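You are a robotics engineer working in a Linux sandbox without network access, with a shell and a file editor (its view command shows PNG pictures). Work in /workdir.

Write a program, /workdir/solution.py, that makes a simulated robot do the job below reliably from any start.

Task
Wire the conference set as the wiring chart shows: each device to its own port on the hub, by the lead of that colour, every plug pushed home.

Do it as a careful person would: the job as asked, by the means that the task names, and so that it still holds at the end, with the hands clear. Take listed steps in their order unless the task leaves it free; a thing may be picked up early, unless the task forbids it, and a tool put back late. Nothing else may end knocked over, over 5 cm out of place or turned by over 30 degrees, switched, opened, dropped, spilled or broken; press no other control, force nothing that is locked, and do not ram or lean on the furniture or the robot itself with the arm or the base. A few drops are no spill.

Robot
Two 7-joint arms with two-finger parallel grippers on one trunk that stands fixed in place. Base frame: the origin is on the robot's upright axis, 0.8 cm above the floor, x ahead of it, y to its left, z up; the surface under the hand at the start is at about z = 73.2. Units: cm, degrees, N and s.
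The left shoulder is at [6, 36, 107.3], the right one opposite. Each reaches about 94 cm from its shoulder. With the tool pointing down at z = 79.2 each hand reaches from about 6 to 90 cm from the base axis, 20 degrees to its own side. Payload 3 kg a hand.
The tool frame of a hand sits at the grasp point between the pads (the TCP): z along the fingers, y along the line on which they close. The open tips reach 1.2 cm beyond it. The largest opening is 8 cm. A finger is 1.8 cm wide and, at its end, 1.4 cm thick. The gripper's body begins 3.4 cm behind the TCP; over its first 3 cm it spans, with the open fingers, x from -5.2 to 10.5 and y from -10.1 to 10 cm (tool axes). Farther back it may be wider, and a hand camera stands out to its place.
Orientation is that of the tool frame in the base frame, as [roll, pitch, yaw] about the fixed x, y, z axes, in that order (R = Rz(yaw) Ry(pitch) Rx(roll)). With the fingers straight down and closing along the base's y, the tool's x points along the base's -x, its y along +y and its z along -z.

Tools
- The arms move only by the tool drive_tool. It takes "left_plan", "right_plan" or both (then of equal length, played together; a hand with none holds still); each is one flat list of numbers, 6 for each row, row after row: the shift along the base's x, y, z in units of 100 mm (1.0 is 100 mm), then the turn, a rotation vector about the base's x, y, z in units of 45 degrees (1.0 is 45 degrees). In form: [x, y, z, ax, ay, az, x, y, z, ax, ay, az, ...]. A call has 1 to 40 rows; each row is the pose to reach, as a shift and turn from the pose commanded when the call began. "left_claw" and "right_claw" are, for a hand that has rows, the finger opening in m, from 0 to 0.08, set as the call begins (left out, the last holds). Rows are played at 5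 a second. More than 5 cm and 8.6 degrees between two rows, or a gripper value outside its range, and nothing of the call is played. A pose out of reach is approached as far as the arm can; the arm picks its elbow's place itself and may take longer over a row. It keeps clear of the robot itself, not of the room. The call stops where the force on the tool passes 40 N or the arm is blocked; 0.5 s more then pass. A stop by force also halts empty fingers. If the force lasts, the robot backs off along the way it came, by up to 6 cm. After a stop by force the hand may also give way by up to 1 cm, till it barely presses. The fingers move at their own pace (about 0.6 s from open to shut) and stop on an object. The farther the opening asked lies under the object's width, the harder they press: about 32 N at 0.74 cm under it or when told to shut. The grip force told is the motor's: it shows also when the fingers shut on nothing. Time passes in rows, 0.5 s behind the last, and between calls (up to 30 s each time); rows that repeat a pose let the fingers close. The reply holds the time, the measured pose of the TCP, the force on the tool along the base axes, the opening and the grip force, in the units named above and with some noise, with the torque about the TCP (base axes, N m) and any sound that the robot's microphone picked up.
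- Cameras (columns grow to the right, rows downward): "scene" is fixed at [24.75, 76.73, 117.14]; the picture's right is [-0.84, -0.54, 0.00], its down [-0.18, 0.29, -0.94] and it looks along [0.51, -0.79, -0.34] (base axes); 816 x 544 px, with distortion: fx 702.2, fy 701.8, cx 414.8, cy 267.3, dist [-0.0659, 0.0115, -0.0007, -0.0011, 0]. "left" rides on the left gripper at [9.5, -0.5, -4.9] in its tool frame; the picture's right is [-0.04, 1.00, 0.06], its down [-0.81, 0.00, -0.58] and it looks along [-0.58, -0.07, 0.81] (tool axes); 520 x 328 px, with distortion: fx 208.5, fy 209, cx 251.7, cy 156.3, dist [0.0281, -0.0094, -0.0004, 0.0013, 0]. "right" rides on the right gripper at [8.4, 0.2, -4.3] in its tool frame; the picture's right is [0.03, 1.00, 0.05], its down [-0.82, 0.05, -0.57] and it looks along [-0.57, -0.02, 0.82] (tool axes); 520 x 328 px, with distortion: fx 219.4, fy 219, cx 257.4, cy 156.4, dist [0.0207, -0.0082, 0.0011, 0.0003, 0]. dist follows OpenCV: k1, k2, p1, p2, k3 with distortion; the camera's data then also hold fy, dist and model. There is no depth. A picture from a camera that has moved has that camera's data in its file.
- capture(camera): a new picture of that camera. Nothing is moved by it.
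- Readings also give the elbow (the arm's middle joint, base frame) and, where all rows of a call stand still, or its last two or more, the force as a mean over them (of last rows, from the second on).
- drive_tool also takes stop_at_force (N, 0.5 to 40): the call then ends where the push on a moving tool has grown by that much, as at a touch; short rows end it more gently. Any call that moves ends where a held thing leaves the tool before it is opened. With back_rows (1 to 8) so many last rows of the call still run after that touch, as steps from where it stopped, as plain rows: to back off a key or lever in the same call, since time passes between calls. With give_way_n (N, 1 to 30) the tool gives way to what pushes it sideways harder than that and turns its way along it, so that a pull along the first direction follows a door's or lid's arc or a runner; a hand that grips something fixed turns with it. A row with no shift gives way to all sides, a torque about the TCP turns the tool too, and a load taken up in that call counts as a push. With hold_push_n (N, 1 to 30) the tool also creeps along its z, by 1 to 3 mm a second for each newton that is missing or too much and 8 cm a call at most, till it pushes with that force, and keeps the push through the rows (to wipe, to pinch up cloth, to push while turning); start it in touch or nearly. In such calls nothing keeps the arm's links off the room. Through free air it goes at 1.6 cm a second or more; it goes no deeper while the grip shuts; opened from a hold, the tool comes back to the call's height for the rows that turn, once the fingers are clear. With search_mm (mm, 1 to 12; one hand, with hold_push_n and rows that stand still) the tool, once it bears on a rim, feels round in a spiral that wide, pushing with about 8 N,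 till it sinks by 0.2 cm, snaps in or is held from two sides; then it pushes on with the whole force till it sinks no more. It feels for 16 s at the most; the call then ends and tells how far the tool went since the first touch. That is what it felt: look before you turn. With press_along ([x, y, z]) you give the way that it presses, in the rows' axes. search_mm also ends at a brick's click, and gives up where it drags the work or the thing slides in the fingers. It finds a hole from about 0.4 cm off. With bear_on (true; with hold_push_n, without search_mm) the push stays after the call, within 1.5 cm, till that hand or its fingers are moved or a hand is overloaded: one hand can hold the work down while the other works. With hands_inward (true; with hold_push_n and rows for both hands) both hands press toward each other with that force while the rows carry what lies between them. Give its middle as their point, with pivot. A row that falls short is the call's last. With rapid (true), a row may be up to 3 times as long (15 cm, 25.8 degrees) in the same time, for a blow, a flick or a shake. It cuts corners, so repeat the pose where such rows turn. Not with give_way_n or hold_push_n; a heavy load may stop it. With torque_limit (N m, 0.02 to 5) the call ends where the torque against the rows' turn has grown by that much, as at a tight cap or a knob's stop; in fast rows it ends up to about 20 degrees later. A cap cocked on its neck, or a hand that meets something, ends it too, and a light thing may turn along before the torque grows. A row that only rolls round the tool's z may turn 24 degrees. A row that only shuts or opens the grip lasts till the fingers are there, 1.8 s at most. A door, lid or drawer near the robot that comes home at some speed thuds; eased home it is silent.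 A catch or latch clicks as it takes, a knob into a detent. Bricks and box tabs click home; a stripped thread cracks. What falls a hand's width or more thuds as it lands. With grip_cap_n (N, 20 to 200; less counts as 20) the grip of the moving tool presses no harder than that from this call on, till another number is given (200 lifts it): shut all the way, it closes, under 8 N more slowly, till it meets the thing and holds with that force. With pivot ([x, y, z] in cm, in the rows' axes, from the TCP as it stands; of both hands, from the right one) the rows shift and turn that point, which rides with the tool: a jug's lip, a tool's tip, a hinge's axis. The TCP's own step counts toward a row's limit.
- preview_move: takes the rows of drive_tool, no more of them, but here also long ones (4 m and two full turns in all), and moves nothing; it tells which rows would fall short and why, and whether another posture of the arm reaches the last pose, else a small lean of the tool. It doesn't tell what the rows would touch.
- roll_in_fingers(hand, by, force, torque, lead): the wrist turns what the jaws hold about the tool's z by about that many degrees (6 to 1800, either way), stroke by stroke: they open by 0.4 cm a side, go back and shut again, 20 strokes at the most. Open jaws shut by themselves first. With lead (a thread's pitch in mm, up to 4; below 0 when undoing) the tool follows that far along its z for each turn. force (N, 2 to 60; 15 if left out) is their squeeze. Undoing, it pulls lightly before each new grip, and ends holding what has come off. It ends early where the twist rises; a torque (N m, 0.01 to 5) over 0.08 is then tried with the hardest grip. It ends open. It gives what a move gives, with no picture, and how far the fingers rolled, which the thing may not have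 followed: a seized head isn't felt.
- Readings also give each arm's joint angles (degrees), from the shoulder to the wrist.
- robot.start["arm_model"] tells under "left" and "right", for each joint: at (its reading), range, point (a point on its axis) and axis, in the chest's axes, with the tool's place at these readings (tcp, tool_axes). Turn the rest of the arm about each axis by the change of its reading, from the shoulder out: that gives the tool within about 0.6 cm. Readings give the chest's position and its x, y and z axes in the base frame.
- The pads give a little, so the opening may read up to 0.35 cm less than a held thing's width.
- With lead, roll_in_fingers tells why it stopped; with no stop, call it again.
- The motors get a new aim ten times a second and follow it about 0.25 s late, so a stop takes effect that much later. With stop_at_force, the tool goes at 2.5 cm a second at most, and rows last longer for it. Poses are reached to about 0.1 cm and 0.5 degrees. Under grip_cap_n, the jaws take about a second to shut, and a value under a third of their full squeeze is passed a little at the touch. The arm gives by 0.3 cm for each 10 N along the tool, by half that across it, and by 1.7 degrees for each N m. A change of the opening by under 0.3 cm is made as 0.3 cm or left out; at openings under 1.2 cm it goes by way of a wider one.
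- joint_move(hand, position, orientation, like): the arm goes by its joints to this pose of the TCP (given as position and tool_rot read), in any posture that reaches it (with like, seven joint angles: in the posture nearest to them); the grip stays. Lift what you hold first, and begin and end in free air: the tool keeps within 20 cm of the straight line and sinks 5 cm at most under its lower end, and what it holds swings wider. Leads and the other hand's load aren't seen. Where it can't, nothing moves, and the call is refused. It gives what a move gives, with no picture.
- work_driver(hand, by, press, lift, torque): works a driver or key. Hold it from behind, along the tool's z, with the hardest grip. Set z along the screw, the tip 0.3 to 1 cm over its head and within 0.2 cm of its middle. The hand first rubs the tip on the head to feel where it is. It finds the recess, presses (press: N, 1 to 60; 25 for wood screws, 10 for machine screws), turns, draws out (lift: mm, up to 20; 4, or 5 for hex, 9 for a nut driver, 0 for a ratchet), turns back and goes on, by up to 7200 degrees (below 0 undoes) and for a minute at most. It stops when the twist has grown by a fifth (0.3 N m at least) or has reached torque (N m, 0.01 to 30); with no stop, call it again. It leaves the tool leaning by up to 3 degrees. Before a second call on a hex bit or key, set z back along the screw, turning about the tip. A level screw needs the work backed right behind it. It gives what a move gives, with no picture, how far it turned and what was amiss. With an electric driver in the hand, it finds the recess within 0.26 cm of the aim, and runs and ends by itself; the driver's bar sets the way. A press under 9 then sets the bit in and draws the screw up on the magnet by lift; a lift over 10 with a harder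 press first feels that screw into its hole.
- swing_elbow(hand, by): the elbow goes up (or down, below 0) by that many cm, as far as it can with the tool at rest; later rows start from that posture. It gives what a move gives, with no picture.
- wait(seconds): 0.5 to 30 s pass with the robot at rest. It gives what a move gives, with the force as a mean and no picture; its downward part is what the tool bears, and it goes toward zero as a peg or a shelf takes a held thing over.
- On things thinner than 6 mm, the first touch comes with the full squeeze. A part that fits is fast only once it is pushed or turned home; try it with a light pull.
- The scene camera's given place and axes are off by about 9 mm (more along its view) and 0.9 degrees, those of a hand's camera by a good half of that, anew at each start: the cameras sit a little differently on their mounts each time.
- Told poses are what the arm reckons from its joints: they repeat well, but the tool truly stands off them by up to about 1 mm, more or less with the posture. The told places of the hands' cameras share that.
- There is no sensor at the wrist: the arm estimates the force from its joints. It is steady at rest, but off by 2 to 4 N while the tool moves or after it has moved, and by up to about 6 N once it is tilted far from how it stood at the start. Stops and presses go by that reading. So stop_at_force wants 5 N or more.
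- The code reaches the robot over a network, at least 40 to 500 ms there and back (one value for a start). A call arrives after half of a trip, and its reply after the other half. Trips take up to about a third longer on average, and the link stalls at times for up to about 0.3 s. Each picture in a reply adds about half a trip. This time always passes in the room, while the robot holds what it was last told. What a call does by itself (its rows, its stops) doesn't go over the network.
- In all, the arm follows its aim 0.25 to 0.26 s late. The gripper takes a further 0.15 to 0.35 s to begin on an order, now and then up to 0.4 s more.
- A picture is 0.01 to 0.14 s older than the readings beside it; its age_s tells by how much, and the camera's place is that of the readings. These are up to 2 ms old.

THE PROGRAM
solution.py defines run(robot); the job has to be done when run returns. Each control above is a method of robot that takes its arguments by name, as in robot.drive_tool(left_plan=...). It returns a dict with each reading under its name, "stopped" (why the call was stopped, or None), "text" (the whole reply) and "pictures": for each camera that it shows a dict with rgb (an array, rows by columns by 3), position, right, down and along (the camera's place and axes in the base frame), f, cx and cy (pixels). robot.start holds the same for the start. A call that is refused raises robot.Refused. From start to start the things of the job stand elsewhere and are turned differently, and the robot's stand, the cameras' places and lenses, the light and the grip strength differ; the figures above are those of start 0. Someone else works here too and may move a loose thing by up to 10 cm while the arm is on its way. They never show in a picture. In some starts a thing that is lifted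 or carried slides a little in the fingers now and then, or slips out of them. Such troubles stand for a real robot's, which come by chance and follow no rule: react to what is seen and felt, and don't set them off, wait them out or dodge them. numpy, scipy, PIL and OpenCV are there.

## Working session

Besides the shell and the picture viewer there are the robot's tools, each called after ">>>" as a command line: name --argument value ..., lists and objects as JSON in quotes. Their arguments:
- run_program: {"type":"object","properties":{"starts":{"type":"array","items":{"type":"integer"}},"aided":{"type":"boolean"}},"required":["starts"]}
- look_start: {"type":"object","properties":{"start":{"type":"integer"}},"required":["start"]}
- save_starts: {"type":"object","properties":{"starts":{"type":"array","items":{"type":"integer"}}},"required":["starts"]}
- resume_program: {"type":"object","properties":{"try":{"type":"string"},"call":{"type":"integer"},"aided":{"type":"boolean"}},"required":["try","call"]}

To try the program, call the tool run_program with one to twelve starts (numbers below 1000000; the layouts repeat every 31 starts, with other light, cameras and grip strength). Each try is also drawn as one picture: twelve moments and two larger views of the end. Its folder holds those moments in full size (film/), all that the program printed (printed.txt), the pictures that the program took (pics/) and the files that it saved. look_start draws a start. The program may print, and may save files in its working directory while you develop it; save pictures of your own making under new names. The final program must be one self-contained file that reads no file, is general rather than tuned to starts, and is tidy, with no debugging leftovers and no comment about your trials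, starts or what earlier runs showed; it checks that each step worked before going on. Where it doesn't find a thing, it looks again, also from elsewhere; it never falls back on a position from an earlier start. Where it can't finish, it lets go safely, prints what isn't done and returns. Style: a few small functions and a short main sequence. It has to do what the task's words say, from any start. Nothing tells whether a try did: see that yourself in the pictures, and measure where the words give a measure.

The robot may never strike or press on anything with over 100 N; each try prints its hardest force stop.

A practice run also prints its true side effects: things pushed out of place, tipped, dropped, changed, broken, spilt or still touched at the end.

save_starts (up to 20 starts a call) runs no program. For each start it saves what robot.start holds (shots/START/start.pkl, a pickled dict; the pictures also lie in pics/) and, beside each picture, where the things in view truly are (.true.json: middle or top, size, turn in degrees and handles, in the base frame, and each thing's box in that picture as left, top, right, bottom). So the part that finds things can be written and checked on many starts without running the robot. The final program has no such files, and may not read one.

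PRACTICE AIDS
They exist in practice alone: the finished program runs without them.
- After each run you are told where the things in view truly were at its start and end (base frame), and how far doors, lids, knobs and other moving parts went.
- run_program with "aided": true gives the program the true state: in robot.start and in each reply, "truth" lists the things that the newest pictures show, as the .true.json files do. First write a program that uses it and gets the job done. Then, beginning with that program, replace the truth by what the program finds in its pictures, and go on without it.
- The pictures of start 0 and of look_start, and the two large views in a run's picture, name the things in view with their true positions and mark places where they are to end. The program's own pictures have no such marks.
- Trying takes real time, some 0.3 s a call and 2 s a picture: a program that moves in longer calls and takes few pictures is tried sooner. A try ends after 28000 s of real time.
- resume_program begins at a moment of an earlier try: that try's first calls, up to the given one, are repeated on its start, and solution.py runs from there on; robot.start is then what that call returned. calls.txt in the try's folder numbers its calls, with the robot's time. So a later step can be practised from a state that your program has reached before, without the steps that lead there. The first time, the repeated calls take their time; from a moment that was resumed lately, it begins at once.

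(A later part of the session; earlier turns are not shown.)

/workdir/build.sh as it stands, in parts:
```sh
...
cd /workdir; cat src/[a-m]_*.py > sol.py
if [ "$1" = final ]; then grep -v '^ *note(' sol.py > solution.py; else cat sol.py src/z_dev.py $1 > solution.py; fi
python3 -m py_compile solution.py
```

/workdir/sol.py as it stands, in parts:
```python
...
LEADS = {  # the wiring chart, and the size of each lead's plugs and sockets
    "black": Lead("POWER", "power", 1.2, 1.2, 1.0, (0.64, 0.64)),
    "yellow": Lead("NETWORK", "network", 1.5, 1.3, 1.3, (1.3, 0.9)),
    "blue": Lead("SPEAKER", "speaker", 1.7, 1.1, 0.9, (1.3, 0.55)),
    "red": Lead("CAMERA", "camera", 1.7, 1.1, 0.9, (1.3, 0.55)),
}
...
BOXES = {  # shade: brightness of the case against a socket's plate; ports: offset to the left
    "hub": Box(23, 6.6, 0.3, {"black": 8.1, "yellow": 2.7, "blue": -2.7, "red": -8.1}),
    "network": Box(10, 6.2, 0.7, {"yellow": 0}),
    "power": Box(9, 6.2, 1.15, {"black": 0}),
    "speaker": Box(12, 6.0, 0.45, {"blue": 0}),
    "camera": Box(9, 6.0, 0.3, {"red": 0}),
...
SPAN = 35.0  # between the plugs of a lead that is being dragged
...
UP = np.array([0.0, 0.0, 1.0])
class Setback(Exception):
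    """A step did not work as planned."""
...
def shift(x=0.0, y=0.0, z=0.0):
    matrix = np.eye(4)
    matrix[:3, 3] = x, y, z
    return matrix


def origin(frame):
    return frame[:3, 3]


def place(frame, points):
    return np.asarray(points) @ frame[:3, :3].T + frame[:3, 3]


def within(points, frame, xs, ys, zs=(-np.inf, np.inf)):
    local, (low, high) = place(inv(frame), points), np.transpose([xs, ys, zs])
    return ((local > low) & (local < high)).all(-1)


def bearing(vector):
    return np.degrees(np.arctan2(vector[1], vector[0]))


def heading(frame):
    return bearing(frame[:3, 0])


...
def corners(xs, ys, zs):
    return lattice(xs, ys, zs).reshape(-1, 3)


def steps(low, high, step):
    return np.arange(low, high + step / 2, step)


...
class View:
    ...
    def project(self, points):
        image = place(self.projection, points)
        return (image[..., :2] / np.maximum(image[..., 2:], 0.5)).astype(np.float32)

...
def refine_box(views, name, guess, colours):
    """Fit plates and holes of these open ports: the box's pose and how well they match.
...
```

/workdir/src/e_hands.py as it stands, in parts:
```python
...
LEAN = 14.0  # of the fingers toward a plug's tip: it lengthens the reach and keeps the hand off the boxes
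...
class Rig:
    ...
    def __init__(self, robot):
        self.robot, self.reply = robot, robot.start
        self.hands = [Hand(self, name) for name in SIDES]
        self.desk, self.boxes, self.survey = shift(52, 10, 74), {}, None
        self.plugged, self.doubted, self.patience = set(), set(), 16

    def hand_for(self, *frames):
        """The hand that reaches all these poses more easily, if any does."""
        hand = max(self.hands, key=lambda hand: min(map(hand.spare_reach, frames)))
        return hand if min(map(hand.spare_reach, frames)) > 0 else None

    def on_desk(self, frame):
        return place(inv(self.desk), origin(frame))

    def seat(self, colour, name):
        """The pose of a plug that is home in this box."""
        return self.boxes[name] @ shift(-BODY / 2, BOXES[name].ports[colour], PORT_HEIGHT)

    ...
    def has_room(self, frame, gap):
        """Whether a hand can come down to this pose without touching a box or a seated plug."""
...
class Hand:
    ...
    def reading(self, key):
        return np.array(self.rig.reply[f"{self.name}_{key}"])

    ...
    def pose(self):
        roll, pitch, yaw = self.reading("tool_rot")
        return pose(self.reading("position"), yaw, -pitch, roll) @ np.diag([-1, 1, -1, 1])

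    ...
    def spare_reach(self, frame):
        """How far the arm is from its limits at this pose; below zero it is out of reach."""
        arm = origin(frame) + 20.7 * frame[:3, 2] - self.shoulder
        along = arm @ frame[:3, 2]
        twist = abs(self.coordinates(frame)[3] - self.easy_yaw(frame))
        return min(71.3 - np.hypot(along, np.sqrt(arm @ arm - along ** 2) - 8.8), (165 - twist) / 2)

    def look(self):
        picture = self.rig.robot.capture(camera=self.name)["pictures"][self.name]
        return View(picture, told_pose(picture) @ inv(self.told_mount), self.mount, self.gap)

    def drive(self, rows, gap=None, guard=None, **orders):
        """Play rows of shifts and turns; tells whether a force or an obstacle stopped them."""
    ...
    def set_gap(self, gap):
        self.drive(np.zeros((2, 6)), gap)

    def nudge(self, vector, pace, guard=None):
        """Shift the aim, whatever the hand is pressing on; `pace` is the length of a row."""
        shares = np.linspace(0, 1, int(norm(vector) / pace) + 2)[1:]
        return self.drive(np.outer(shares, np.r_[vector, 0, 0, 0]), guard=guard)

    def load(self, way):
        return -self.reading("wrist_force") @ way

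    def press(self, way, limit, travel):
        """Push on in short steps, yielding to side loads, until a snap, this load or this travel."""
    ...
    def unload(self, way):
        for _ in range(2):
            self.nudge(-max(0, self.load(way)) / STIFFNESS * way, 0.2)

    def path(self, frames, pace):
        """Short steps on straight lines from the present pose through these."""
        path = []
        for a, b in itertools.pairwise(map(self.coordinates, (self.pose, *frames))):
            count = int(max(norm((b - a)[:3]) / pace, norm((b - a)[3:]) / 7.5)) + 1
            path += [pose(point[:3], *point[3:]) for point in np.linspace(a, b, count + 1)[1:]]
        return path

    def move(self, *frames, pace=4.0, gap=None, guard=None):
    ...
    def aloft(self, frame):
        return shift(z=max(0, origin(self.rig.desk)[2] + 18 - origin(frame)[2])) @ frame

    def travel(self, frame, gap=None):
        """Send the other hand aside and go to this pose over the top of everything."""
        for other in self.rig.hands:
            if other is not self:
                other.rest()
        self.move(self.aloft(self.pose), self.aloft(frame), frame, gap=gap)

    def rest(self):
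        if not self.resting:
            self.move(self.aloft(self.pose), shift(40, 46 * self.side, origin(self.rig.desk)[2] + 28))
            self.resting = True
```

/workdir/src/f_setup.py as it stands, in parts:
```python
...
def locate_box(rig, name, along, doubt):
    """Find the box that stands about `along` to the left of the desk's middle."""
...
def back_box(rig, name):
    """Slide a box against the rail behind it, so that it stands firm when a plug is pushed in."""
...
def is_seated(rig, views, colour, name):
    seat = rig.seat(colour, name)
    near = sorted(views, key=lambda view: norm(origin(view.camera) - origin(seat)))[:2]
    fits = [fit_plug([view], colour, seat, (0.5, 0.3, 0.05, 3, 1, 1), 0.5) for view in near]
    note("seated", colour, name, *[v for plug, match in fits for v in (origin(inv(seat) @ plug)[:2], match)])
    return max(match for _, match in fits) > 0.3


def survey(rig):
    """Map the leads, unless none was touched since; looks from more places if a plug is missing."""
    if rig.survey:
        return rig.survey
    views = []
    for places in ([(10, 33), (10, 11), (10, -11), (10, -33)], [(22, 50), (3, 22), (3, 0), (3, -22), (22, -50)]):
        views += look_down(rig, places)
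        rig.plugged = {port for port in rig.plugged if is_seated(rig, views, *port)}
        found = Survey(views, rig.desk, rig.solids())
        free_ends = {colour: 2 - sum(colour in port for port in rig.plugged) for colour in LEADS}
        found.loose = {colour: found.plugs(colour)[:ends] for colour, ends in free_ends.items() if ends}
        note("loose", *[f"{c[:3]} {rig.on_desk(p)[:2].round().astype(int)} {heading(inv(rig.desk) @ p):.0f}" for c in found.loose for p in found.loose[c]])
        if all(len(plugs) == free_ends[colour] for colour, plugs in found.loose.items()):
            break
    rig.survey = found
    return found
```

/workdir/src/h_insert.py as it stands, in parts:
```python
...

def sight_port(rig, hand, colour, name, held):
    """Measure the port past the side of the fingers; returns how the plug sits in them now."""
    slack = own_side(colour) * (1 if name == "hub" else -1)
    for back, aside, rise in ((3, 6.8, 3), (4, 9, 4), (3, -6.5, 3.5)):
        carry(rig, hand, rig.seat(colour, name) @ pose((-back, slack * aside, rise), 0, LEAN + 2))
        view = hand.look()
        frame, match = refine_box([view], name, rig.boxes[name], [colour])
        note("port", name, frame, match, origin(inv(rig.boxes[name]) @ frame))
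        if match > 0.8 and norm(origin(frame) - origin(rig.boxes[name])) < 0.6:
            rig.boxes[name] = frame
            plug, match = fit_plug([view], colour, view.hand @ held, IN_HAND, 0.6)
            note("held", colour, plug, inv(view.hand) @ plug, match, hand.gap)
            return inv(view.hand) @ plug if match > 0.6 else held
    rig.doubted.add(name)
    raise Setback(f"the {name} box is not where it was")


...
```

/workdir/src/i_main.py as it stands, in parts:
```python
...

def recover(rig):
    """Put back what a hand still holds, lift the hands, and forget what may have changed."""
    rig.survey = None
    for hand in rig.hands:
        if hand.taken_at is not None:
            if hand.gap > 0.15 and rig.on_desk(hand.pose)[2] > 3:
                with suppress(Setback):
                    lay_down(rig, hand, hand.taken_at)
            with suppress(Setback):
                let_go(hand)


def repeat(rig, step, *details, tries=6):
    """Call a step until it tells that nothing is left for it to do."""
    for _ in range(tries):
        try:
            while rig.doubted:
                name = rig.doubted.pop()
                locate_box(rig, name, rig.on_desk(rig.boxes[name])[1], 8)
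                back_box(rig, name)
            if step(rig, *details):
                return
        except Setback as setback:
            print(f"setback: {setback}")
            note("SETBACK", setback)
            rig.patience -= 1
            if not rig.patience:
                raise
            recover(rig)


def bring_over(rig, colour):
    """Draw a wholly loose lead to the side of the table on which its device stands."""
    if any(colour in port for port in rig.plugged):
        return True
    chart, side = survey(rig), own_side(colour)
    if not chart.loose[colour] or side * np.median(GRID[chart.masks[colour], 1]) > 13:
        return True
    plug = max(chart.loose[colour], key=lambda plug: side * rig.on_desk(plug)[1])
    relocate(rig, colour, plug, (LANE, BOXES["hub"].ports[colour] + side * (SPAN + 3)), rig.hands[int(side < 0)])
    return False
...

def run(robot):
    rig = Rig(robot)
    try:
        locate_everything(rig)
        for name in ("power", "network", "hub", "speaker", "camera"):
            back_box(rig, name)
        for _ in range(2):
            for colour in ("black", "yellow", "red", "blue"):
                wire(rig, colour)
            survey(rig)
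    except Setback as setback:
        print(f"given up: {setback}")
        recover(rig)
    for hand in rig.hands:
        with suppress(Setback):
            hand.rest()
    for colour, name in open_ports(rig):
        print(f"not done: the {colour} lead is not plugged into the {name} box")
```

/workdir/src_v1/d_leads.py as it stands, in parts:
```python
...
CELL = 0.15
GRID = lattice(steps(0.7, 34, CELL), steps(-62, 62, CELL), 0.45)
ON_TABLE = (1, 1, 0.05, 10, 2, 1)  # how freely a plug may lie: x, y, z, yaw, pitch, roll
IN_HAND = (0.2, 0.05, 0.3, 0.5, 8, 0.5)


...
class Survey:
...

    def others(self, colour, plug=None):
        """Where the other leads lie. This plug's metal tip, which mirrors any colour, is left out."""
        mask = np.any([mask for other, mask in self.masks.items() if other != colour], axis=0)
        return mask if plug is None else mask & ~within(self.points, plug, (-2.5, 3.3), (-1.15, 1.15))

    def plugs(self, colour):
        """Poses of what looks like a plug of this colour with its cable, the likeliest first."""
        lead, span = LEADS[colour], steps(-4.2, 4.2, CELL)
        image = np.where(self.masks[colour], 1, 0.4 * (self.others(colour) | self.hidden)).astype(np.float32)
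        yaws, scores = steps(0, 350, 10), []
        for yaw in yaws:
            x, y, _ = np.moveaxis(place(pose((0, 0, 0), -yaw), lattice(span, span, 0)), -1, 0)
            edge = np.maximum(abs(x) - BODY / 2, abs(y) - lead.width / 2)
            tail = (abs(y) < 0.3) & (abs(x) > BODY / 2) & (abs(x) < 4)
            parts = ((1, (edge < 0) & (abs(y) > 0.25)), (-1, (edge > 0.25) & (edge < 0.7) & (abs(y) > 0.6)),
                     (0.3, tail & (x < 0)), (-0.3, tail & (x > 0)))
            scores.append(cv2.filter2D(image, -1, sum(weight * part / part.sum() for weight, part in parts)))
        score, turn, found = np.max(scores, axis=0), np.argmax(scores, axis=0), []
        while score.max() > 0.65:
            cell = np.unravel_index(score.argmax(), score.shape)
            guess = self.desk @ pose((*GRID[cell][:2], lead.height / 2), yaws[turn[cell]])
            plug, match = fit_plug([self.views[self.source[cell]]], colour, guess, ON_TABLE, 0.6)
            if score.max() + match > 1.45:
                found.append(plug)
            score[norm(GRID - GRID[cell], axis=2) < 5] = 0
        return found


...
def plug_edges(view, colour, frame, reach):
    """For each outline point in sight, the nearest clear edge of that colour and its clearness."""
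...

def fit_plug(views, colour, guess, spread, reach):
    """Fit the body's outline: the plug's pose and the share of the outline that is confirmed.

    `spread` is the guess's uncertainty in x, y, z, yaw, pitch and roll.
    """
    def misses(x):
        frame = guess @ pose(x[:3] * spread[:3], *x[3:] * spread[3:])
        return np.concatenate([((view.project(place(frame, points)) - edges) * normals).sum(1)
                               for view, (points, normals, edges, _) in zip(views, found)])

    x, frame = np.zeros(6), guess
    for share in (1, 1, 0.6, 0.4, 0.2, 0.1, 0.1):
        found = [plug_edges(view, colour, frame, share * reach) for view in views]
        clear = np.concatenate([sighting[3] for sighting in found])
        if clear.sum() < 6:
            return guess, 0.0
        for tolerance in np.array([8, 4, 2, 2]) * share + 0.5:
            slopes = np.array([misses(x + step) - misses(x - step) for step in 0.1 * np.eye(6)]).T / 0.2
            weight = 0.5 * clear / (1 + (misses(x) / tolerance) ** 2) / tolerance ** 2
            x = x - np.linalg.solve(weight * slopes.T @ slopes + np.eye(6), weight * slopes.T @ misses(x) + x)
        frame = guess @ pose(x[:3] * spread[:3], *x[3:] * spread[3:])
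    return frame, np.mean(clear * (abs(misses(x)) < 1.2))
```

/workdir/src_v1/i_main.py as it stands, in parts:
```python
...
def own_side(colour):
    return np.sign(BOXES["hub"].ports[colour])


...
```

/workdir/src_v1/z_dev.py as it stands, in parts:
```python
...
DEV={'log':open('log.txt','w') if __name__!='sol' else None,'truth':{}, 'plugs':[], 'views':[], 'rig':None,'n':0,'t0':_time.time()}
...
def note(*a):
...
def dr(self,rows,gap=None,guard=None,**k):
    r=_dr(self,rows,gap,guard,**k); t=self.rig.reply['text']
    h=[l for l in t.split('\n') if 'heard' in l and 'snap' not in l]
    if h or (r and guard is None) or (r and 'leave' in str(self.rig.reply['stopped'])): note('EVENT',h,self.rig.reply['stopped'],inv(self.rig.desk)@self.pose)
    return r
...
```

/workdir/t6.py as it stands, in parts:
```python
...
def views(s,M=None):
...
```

View /workdir/tmp/a.png

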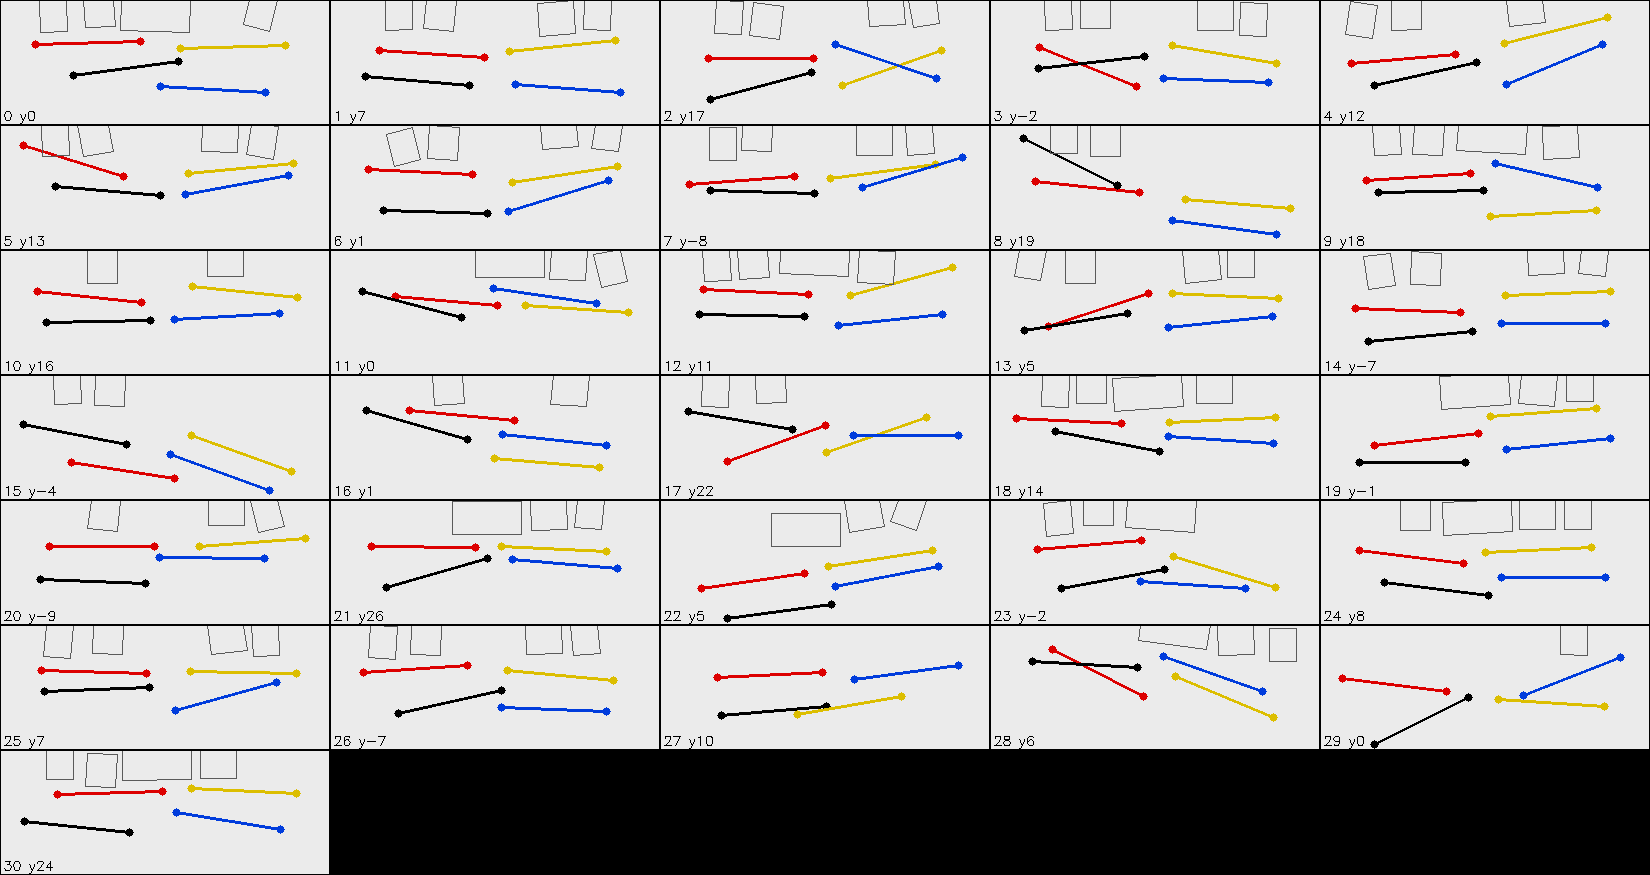

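```bash
cd /workdir && cat > ed.py <<'E'
def sub(f,a,b):
    s=open('src/'+f).read(); assert s.count(a)==1,(f,a,s.count(a)); open('src/'+f,'w').write(s.replace(a,b))
def between(f,a,b,new):
    s=open('src/'+f).read(); i=s.index(a); j=s.index(b,i) if b else len(s); open('src/'+f,'w').write(s[:i]+new+s[j:])
E
cat > src/g_plugs.py <<'E'


# ---------------------------------------------------------------- taking and moving leads

CABLE_GRIP, FIRM_GRIP, HIGH_GRIP = 1.3, 1.45, 1.95  # heights of the TCP over the table
LIFT = 5.0
LANE = 10.5  # from the table's edge: here a low hand can turn without meeting a box

Grip = namedtuple("Grip", "height frame gap plug")


def raised(frame, by):
    return shift(z=by) @ frame


def plug_grip(rig, colour, plug, height=FIRM_GRIP):
    table = origin(rig.desk)[2]
    frame = pose((*place(plug, (-0.2, 0, 0))[:2], table + height), heading(plug), LEAN)
    lying = pose((*origin(plug)[:2], table + LEADS[colour].height / 2), heading(plug))
    return Grip(height, frame, LEADS[colour].width + 1.1, lying)


def body_grips(rig, colour, plug):
    """The grip on the plug's body if there is room for it; a high one if a cable lies alongside."""
    chart, half = survey(rig), LEADS[colour].width / 2
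    on_top = within(chart.points, plug, (-1.2, 1.2), (0.2 - half, half - 0.2)) & chart.others(colour)
    beside = within(chart.points, plug, (-1.2, 1.3), (-half - 2, half + 2)) & (chart.others(colour) | chart.masks[colour])
    beside &= ~within(chart.points, plug, (-2, 2), (-half - 0.5, half + 0.5)) | chart.others(colour, plug)
    grip = plug_grip(rig, colour, plug, FIRM_GRIP if area(beside) < 0.25 else HIGH_GRIP)
    return [grip] if area(on_top) < 0.2 and rig.has_room(grip.frame, grip.gap) else []


def cable_grips(rig, colour, plug):
    """Ways to pinch the plug's cable, the nearest to the plug first."""
    chart = survey(rig)
    cable, others = chart.points[chart.masks[colour]], chart.points[chart.others(colour, plug)]
    for port in rig.plugged:
        cable = cable[(norm(cable - origin(rig.seat(*port)), axis=1) > 10) | (colour not in port)]
    for point in sorted(cable[::7], key=lambda point: norm(point - place(plug, (-3, 0, 0)))):
        piece = cable[norm(cable - point, axis=1) < 1.3]
        _, spread, axes = np.linalg.svd(piece - piece.mean(0), full_matrices=False)
        if len(piece) < 20 or spread[1] > 0.35 * spread[0] or norm(piece.mean(0) - origin(plug)) < 3.8:
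            continue
        spot = (*piece.mean(0)[:2], origin(rig.desk)[2] + CABLE_GRIP)
        along = (bearing(axes[0]) + 90) % 180 - 90
        for skew, yaw in itertools.product((0, 15, -15, 30, -30, 45, -45), (along, along + 180)):
            frame, gap = pose(spot, yaw + skew, 8), 1.5 + 2.4 * np.tan(np.radians(abs(skew)))
            crowded = within(others, frame, (-1.1, 1.4), (-gap / 2 - 1.6, gap / 2 + 1.6)).sum() > 3
            if not crowded and abs(heading(frame)) < 125 and rig.has_room(frame, gap):
                yield Grip(CABLE_GRIP, frame, gap, frame @ inv(pose(spot, yaw, 8)) @ plug_grip(rig, colour, plug).plug)


def take(rig, hand, colour, grip):
    """Grip a plug or its cable and lift it; returns the plug's pose in the hand.

    A cable is barely lifted, since a plug that dangles from it turns over.
    """
    rig.survey, lead, on_cable = None, LEADS[colour], grip.height == CABLE_GRIP
    hand.travel(raised(grip.frame, 6.5) @ pose((0, 0, 0), 0, -6), gap=grip.gap)
    if not on_cable:
        seen, match = fit_plug(hand.look(), colour, grip.plug, ON_TABLE, 0.5)
        note("hover", colour, seen, match, hand.name, grip.height)
        if match < 0.25:
            raise Setback(f"the {colour} plug is no longer where it was")
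        grip = plug_grip(rig, colour, seen, grip.height)
    hand.move(raised(grip.frame, 4))
    hand.move(raised(grip.frame, 0.6), pace=0.5, guard=10)
    hand.nudge(-(1.1 if on_cable else 0.6) * UP, 0.1, guard=6)
    hand.set_gap(0)
    hand.taken_at = raised(grip.frame, origin(hand.pose)[2] - origin(grip.frame)[2])
    note("grip", hand.gap, rig.on_desk(hand.pose), hand.reading("wrist_force"))
    on_edge = lead.height - 0.2 < hand.gap < min(lead.height + 0.15, lead.width - 0.16)
    if not on_edge and not -0.3 < hand.gap - (0.45 if on_cable else lead.width) < 0.12:
        raise Setback(f"the {colour} lead was not gripped as planned")
    hand.move(raised(grip.frame, 1.5 if on_cable else LIFT), pace=1.2)
    if on_edge and lead.height < lead.width:
        tip_over(rig, hand)
        raise Setback(f"the {colour} plug lay on its edge")
    return inv(hand.taken_at) @ grip.plug @ pose((0, 0, 0), 0, -2)


def in_lane(rig, frame):
    return shift(*rig.desk[:3, 0] * min(0, LANE - rig.on_desk(frame)[0])) @ frame


def tip_over(rig, hand):
    hand.move(in_lane(rig, hand.pose), raised(in_lane(rig, hand.pose), 0.5) @ pose((0, 0, 0), 0, -LEAN, 48), pace=1.5)
    let_go(hand)


def carry(rig, hand, goal):
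    """Bring what the hand holds to this pose, by way of the lane if a box is in between."""
    start = in_lane(rig, hand.pose)
    for route in ([goal], [start, goal], [start, in_lane(rig, goal), goal]):
        if all(rig.has_room(frame, 4) for frame in hand.path(route, 1)):
            break
    hand.move(*route, pace=1.5)


def let_go(hand):
    hand.set_gap(min(8, hand.gap + 1.2))
    hand.taken_at = None
    hand.move(raised(hand.pose, 3), pace=1)
    hand.move(hand.aloft(hand.pose))


def lay_down(rig, hand, frame):
    carry(rig, hand, raised(frame, np.clip(origin(hand.pose)[2] - origin(frame)[2], 1.5, LIFT)))
    hand.nudge(origin(frame) + 0.25 * UP - origin(hand.pose), 0.4, guard=8)
    let_go(hand)


def clutter(room, spot, margin):
    """How far other leads reach into the margin round a plug that lies at this pose on the desk."""
    footprint = np.r_[corners((-1, 1), steps(-3, 3, 1.5), 0), corners((-4, -2.5, 2.5), 0, 0)]
    return np.maximum(0, 1 - look_up(room, place(spot, footprint)) / margin).sum()


def free_spots(rig, colour, plug):
    """Poses nearby in which the plug would lie clear of the other leads, the best first."""
    chart, local = survey(rig), inv(rig.desk) @ plug
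    room, options = distances(chart.others(colour, plug)), []
    ends = [rig.seat(*port) for port in rig.plugged if colour in port]
    ends += [other for other in chart.loose[colour] if other is not plug]
    for point in corners(steps(4.5, 13.5, 1.5), origin(local)[1] + steps(-15, 15, 1.5), origin(local)[2]):
        way = norm(point - origin(local))
        stretch = sum(norm(point - rig.on_desk(end)) - (SPAN - 3) for end in ends)
        for turn in (0, 25, -25, 50, -50, 80, -80, 120, -120)[int(way < 2.5):] if stretch < 3 else ():
            spot = pose(point, heading(local) + turn)
            cost = 0.1 * (way + abs(point[0] - 8) + abs(stretch)) + 0.015 * (abs(turn) + max(90, abs(heading(spot))))
            options.append((cost + clutter(room, spot, 2.2), spot))
    return [rig.desk @ spot for _, spot in sorted(options, key=lambda option: option[0])]


def fetch(rig, colour, plug, takers):
    """Move a plug, by its body or else its cable, to where one of these hands can grip it firmly."""
    spots, grips = free_spots(rig, colour, plug), itertools.chain(body_grips(rig, colour, plug), cable_grips(rig, colour, plug))
    for grip in itertools.islice((grip for grip in grips if rig.hand_for(grip.frame)), 6):
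        for spot in spots:
            release, later = spot @ inv(grip.plug) @ grip.frame, plug_grip(rig, colour, spot).frame
            hand = rig.hand_for(grip.frame, release)
            if (hand and any(taker.spare_reach(later) > 6 for taker in takers)
                    and rig.has_room(release, 3) and rig.has_room(shift(1.5) @ later, 4)):
                note("fetch", colour, inv(rig.desk) @ plug, "to", inv(rig.desk) @ spot, hand.name, grip.height, origin(inv(grip.frame) @ grip.plug)[:2].round())
                take(rig, hand, colour, grip)
                lay_down(rig, hand, release)
                return
    raise Setback(f"the {colour} lead cannot be taken where it lies")


def berths(rig, colour, cost):
    """Poses for a plug with its lead stretched out behind it, the cheapest first."""
    room, options = distances(survey(rig).others(colour, *survey(rig).loose[colour])), []
    yaws = np.r_[steps(-110, -70, 10), steps(70, 110, 10)]
    for x, y, yaw in corners(steps(5, 13, 2), steps(-52, 52, 2), yaws):
        spot = pose((x, y, LEADS[colour].height / 2), yaw)
        tail = spot @ shift(-SPAN) @ np.diag([-1, -1, 1, 1])
        if 6.9 < origin(tail)[0] < 18 and abs(origin(tail)[1]) < 52:
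            options.append((cost(origin(spot), origin(tail)) + clutter(room, spot, 2.2) + 0.5 * clutter(room, tail, 4), spot))
    return [rig.desk @ spot for _, spot in sorted(options, key=lambda option: option[0])]


def hoist_route(start, release):
    """Up until the lead hangs free, then down on an arc round the place where its far plug lands."""
    def on_arc(angle):
        return pose(origin(release), heading(release)) @ pose(
            ((SPAN + 2) * (np.cos(angle) - 1), 0, (SPAN + 2) * np.sin(angle)), 0, LEAN)

    top = raised(on_arc(1.5), 9)
    halfway = pose((*(origin(start) + origin(top))[:2] / 2, origin(top)[2] - 5), heading(start), LEAN)
    return [raised(start, 14), halfway, top, *map(on_arc, np.linspace(1.5, 0.14, 7))]


def hoist(rig, colour, cost):
    """Lift a loose lead off the table by one plug and lay it out straight where the cost is least."""
    plugs = survey(rig).loose[colour]
    if not plugs:
        raise Setback(f"no {colour} plug is in sight")
    holds = [(hand, grip) for plug in plugs for grip in body_grips(rig, colour, plug)
             for hand in rig.hands if hand.spare_reach(grip.frame) > 0]
    for spot in berths(rig, colour, cost) if holds else ():
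        for hand, grip in sorted(holds, key=lambda hold: (hold[1].height, -hold[1].plug[:3, 0] @ spot[:3, 0])):
            release = spot @ inv(grip.plug) @ grip.frame
            if hand.spare_reach(release) < 1 or not rig.has_room(release, 3):
                continue
            route = hoist_route(grip.frame, release)
            if all(hand.spare_reach(frame) > 0 for frame in route):
                note("hoist", colour, inv(rig.desk) @ grip.plug, "to", inv(rig.desk) @ spot, hand.name, grip.height)
                take(rig, hand, colour, grip)
                hand.move(*route[:3], pace=2)
                hand.move(*route[3:], pace=1.5)
                lay_down(rig, hand, release)
                return
    fetch(rig, colour, min(plugs, key=lambda plug: rig.on_desk(plug)[0]), rig.hands)
E
python3 - <<'E'
from ed import *
between('h_insert.py','def sight_port',None,'''def sight_port(rig, hand, colour, name):
    """Measure the port once more, looking past the side of the fingers."""
    slack = own_side(colour) * (1 if name == "hub" else -1)
    for back, aside, rise in ((3, 6.8, 3), (4, 9, 4), (3, -6.5, 3.5)):
        carry(rig, hand, rig.seat(colour, name) @ pose((-back, slack * aside, rise), 0, LEAN + 2))
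        frame, match = refine_box([hand.look()], name, rig.boxes[name], [colour])
        note("port", name, frame, match)
        if match > 0.8 and norm(origin(frame) - origin(rig.boxes[name])) < 0.6:
            rig.boxes[name] = frame
            return
    rig.doubted.add(name)
    raise Setback(f"the {name} box is not where it was")


def push_home(hand, home, ahead, tip):
    """Feel for the socket and push until the plug snaps in; `home` is where the TCP will then be."""
    def left_to_go():
        return (home - origin(hand.pose)) @ ahead

    hand.press(ahead, 13, left_to_go() + 0.5)
    note("press", left_to_go(), hand.reading("wrist_force"), hand.snapped)
    if not hand.snapped and left_to_go() > tip - 0.3:
        hand.drive(np.zeros((5, 6)), hold_push_n=22, search_mm=4, press_along=ahead.tolist())
        note("search", origin(hand.pose) - home, hand.snapped)
    if left_to_go() < tip - 0.3:
        hand.press(ahead, 34, left_to_go() + 0.5)
    if not hand.snapped and -0.3 < left_to_go() < 0.5:
        hand.nudge(0.4 * ahead, 0.5)
        note("shove")
    note("home", origin(hand.pose) - home, hand.load(ahead), hand.snapped)
    hand.unload(ahead)


def plug_in(rig, hand, colour, name, plug):
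    held, tip = take(rig, hand, colour, plug_grip(rig, colour, plug)), LEADS[colour].tip
    sight_port(rig, hand, colour, name)
    seat, hand.snapped = rig.seat(colour, name), False
    hand.move(raised(seat @ shift(-3) @ inv(held), 2), seat @ shift(-tip - 1.2) @ inv(held), pace=1.2)
    hand.move(seat @ shift(-tip - 0.3) @ inv(held), pace=0.3)
    for _ in range(3):
        push_home(hand, origin(seat @ inv(held)), seat[:3, 0], tip)
        if hand.snapped:
            break
        stuck = hand.nudge(-(tip + 0.7) * seat[:3, 0], 0.15, guard=10) or hand.nudge(-0.7 * UP, 0.1, guard=6)
        note("stuck", stuck)
        if not stuck:
            hand.move(raised(hand.pose, 2.5) @ shift(-1.5), pace=1)
            raise Setback(f"the {colour} plug missed its socket in the {name} box")
        hand.set_gap(hand.gap + 0.6)
        hand.set_gap(0)
    rig.plugged[colour, name] = hand.snapped
    let_go(hand)
''')
between('i_main.py','def recover','def run(','''def recover(rig):
    """Put back what a hand still holds, lift the hands, and forget what may have changed."""
    rig.survey = None
    for hand in rig.hands:
        if hand.taken_at is not None:
            if hand.gap > 0.15 and rig.on_desk(hand.pose)[2] > 3.2:
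                with suppress(Setback):
                    lay_down(rig, hand, hand.taken_at)
            with suppress(Setback):
                let_go(hand)


def repeat(rig, step, *details, tries=5):
    """Call a step until it reports that its work is done; tells whether it came to that."""
    for _ in range(tries):
        try:
            while rig.doubted:
                name = rig.doubted.pop()
                locate_box(rig, name, rig.on_desk(rig.boxes[name])[1], 8)
                back_box(rig, name)
            if step(rig, *details):
                return True
        except Setback as setback:
            print(f"setback: {setback}")
            note("SETBACK", setback)
            rig.patience -= 1
            if not rig.patience:
                raise
            recover(rig)
    return False


def is_loose(rig, colour):
    return not any(colour in port for port in rig.plugged)


def outward(colour, y):
    """How far this place on the desk is from the lead's port on the hub, toward its device."""
    return own_side(colour) * (y - BOXES["hub"].ports[colour])


def clear_side(rig, colour):
    """Take other loose leads off this lead's side of the table, sparing those that are wired soon."""
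    chart, side = survey(rig), outward(colour, GRID[..., 1]) > -6
    waiting = [other for other in LEADS if other != colour and is_loose(rig, other)]
    for other in waiting:
        if area(chart.masks[other] & side) > 0.35 * area(chart.masks[other]):
            nuisance = 0.6 * side
            for weight, third in zip((1, 0.1), [third for third in waiting if third != other]):
                nuisance += weight * np.maximum(0, 1 - distances(chart.masks[third]) / 6)
            hoist(rig, other, lambda head, tail: look_up(nuisance, np.linspace(head, tail, 35)).sum() + 0.01 * abs(head[1]))
            return False
    return True


def port_hands(rig, colour, name):
    """The hands that reach this port, the better one first."""
    home = rig.seat(colour, name) @ pose((0, 0, 1), 0, LEAN + 2)
    hands = sorted(rig.hands, key=lambda hand: -hand.spare_reach(home))
    return hands if hands[1].spare_reach(home) > 1 else hands[:1]


def serving_hand(rig, colour, name, plug):
    """A hand that can take this plug firmly and bring it to the port, if any can."""
    firm = [grip for grip in body_grips(rig, colour, plug) if grip.height == FIRM_GRIP]
    return next((hand for hand in port_hands(rig, colour, name) for grip in firm if hand.spare_reach(grip.frame) > 0), None)


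def free_ends(rig, colour):
    """The lead's loose plugs, in their order from the hub toward the device."""
    return sorted(survey(rig).loose[colour], key=lambda plug: outward(colour, rig.on_desk(plug)[1]))


def lay_out(rig, colour):
    """Stretch a loose lead out in front of its two ports, with both plugs free to be taken."""
    ends = free_ends(rig, colour)
    if len(ends) == 2:
        x, y, _ = rig.on_desk(ends[1])
        free = all(serving_hand(rig, colour, *pair) for pair in zip(("hub", LEADS[colour].device), ends))
        if free and x < 11.8 and 25 < outward(colour, y) < 46:
            return True
    hoist(rig, colour, lambda head, tail: 0.25 * (abs(head[0] - 7) + abs(tail[0] - 9)) + 0.12 * (
        abs(outward(colour, head[1]) - SPAN) + abs(outward(colour, tail[1]))))
    return False


def connect(rig, colour, name):
    """Plug one end of a lead in, or else lay it where a hand that serves the port can take it."""
    if (colour, name) in rig.plugged:
        return True
    if not free_ends(rig, colour):
        raise Setback(f"no loose {colour} plug is in sight")
    plug = free_ends(rig, colour)[0 if name == "hub" else -1]
    if hand := serving_hand(rig, colour, name, plug):
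        plug_in(rig, hand, colour, name, plug)
        return True
    fetch(rig, colour, plug, port_hands(rig, colour, name))
    return False


def wire(rig, colour):
    if is_loose(rig, colour):
        repeat(rig, clear_side, colour)
        repeat(rig, lay_out, colour)
    if repeat(rig, connect, colour, "hub"):
        repeat(rig, connect, colour, LEADS[colour].device)


def report(rig):
    for name, box in BOXES.items():
        for colour in box.ports:
            if not rig.plugged.get((colour, name)):
                state = "pushed home in" if (colour, name) in rig.plugged else "plugged into"
                print(f"not done: the {colour} lead is not {state} the {name} box")


''')
sub('i_main.py','for colour in ("black", "yellow", "red", "blue"):','for colour in LEADS:')
between('i_main.py','    for colour, name in open_ports',None,'    report(rig)\n')
sub('e_hands.py','self.patience = set(), set(), 16','self.patience = {}, set(), 12')
sub('e_hands.py','shift(40, 46 * self.side, origin(self.rig.desk)[2] + 28)','shift(63, 49 * self.side, origin(self.rig.desk)[2] + 26)')
sub('f_setup.py','rig.plugged = {port for port in rig.plugged if is_seated(rig, views, *port)}','rig.plugged = {port: home for port, home in rig.plugged.items() if is_seated(rig, views, *port)}')
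sub('f_setup.py','fit_plug([view], colour','fit_plug(view, colour')
sub('f_setup.py','''        free_ends = {colour: 2 - sum(colour in port for port in rig.plugged) for colour in LEADS}
        found.loose = {colour: found.plugs(colour)[:ends] for colour, ends in free_ends.items() if ends}''','''        due = {colour: 2 - sum(colour in port for port in rig.plugged) for colour in LEADS}
        found.loose = {colour: found.plugs(colour)[:count] if count else [] for colour, count in due.items()}''')
sub('f_setup.py','== free_ends[colour]','== due[colour]')
sub('d_leads.py','IN_HAND = (0.2, 0.05, 0.3, 0.5, 8, 0.5)\n','''

def area(mask):
    return mask.sum() * CELL ** 2


def distances(mask):
    return CELL * cv2.distanceTransform((~mask).astype(np.uint8), cv2.DIST_L2, 5)


def look_up(values, points):
    """The values that a map of the desk holds at these points."""
    cells = ((points - GRID[0, 0])[:, :2] / CELL).astype(int).clip(0, np.array(values.shape) - 1)
    return values[cells[:, 0], cells[:, 1]]
''')
between('d_leads.py','    def others(','    def plugs(','''    def others(self, colour, *plugs):
        """Where the other leads lie. These plugs' metal tips, which mirror any colour, are left out."""
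        mask = np.any([mask for other, mask in self.masks.items() if other != colour], axis=0)
        for plug in plugs:
            mask &= ~within(self.points, plug, (-2.5, 3.3), (-1.15, 1.15))
        return mask

''')
sub('d_leads.py','fit_plug([self.views[self.source[cell]]], colour','fit_plug(self.views[self.source[cell]], colour')
sub('d_leads.py','def fit_plug(views,','def fit_plug(view,')
sub('d_leads.py','''        return np.concatenate([((view.project(place(frame, points)) - edges) * normals).sum(1)
                               for view, (points, normals, edges, _) in zip(views, found)])''','''        return ((view.project(place(frame, points)) - edges) * normals).sum(1)''')
sub('d_leads.py','''        found = [plug_edges(view, colour, frame, share * reach) for view in views]
        clear = np.concatenate([sighting[3] for sighting in found])
''','''        points, normals, edges, clear = plug_edges(view, colour, frame, share * reach)
''')
sub('z_dev.py','''    if h or (r and guard is None) or''','''    J=self.reading('joint angles'); w=abs(J[0])>100
    if w!=DEV.get(self.name,False): note('WOUND',self.name,w,J.round(),self.pose)
    DEV[self.name]=w
    h+=[l[l.find('('):] for l in t.split('\\n') if 'out of reach' in l]
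    if h or (r and guard is None and not k) or''')
E
./build.sh; grep -h seated runs/013_start33/log.txt | grep "black hub" | head -3;  grep -h seated runs/013_start35/log.txt | grep "black hub" | head -3; python3 - <<'E'
import glob,re,numpy as np
D={}
for f in glob.glob('/workdir/runs/013_start*/log.txt'):
    for l in open(f):
        if 'seated' in l:
            w=l.split(); v=list(map(float,re.findall(r'-?\d+\.\d*',l)))
            if w[3]=='black' and w[4]=='hub' and ('33' in f or '35' in f): continue
            D.setdefault((w[3],w[4]),[]).append(v)
np.set_printoptions(precision=2,suppress=True,linewidth=200)
for k,v in D.items(): v=np.array(v); print(k,np.percentile(v,3,axis=0),np.percentile(v,97,axis=0))
E
```

```text
 380 #49 seated black hub [-0.11 -0.49] 0.40 [0.79 0.23] 0.41
 437 #55 seated black hub [-0.19  0.  ] 0.22 [0.76 0.23] 0.41
 480 #60 seated black hub [-0.22 -0.15] 0.25 [0.76 0.2 ] 0.42
 472 #54 seated black hub [-0.27 -0.03] 0.22 [0.56 0.  ] 0.35
 518 #59 seated black hub [-0.37  0.03] 0.23 [0.5  0.04] 0.30
1375 #158 seated black hub [-0.24 -0.  ] 0.20 [ 0.6  -0.17] 0.33
('black', 'hub') [-0.35  0.01  0.6  -0.49 -0.1   0.64] [-0.03  0.17  0.88 -0.05  0.13  0.86]
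('black', 'power') [-0.4  -0.22  0.92 -0.48 -0.12  0.88] [-0.13  0.07  0.99 -0.02  0.05  0.97]
('yellow', 'hub') [ 0.01 -0.24  0.92 -0.41 -0.08  0.82] [ 0.32 -0.04  1.    0.21  0.09  1.  ]
('yellow', 'network') [-0.37 -0.07  0.9  -0.31 -0.33  0.91] [0.16 0.01 1.   0.18 0.06 1.  ]
('red', 'camera') [-0.14 -0.64  0.8  -0.34 -0.62  0.81] [0.24 0.11 1.   0.19 0.13 1.  ]
('blue', 'speaker') [-0.08 -0.1   0.79 -0.27 -0.02  0.71] [0.33 0.11 1.   0.14 0.2  0.96]
('red', 'hub') [-0.38 -0.07  0.81 -0.23 -0.16  0.81] [0.08 0.04 1.   0.12 0.04 0.94]
('blue', 'hub') [-0.25 -0.03  0.79 -0.01 -0.22  0.65] [ 0.2   0.11  0.95  0.27 -0.01  0.88]
```

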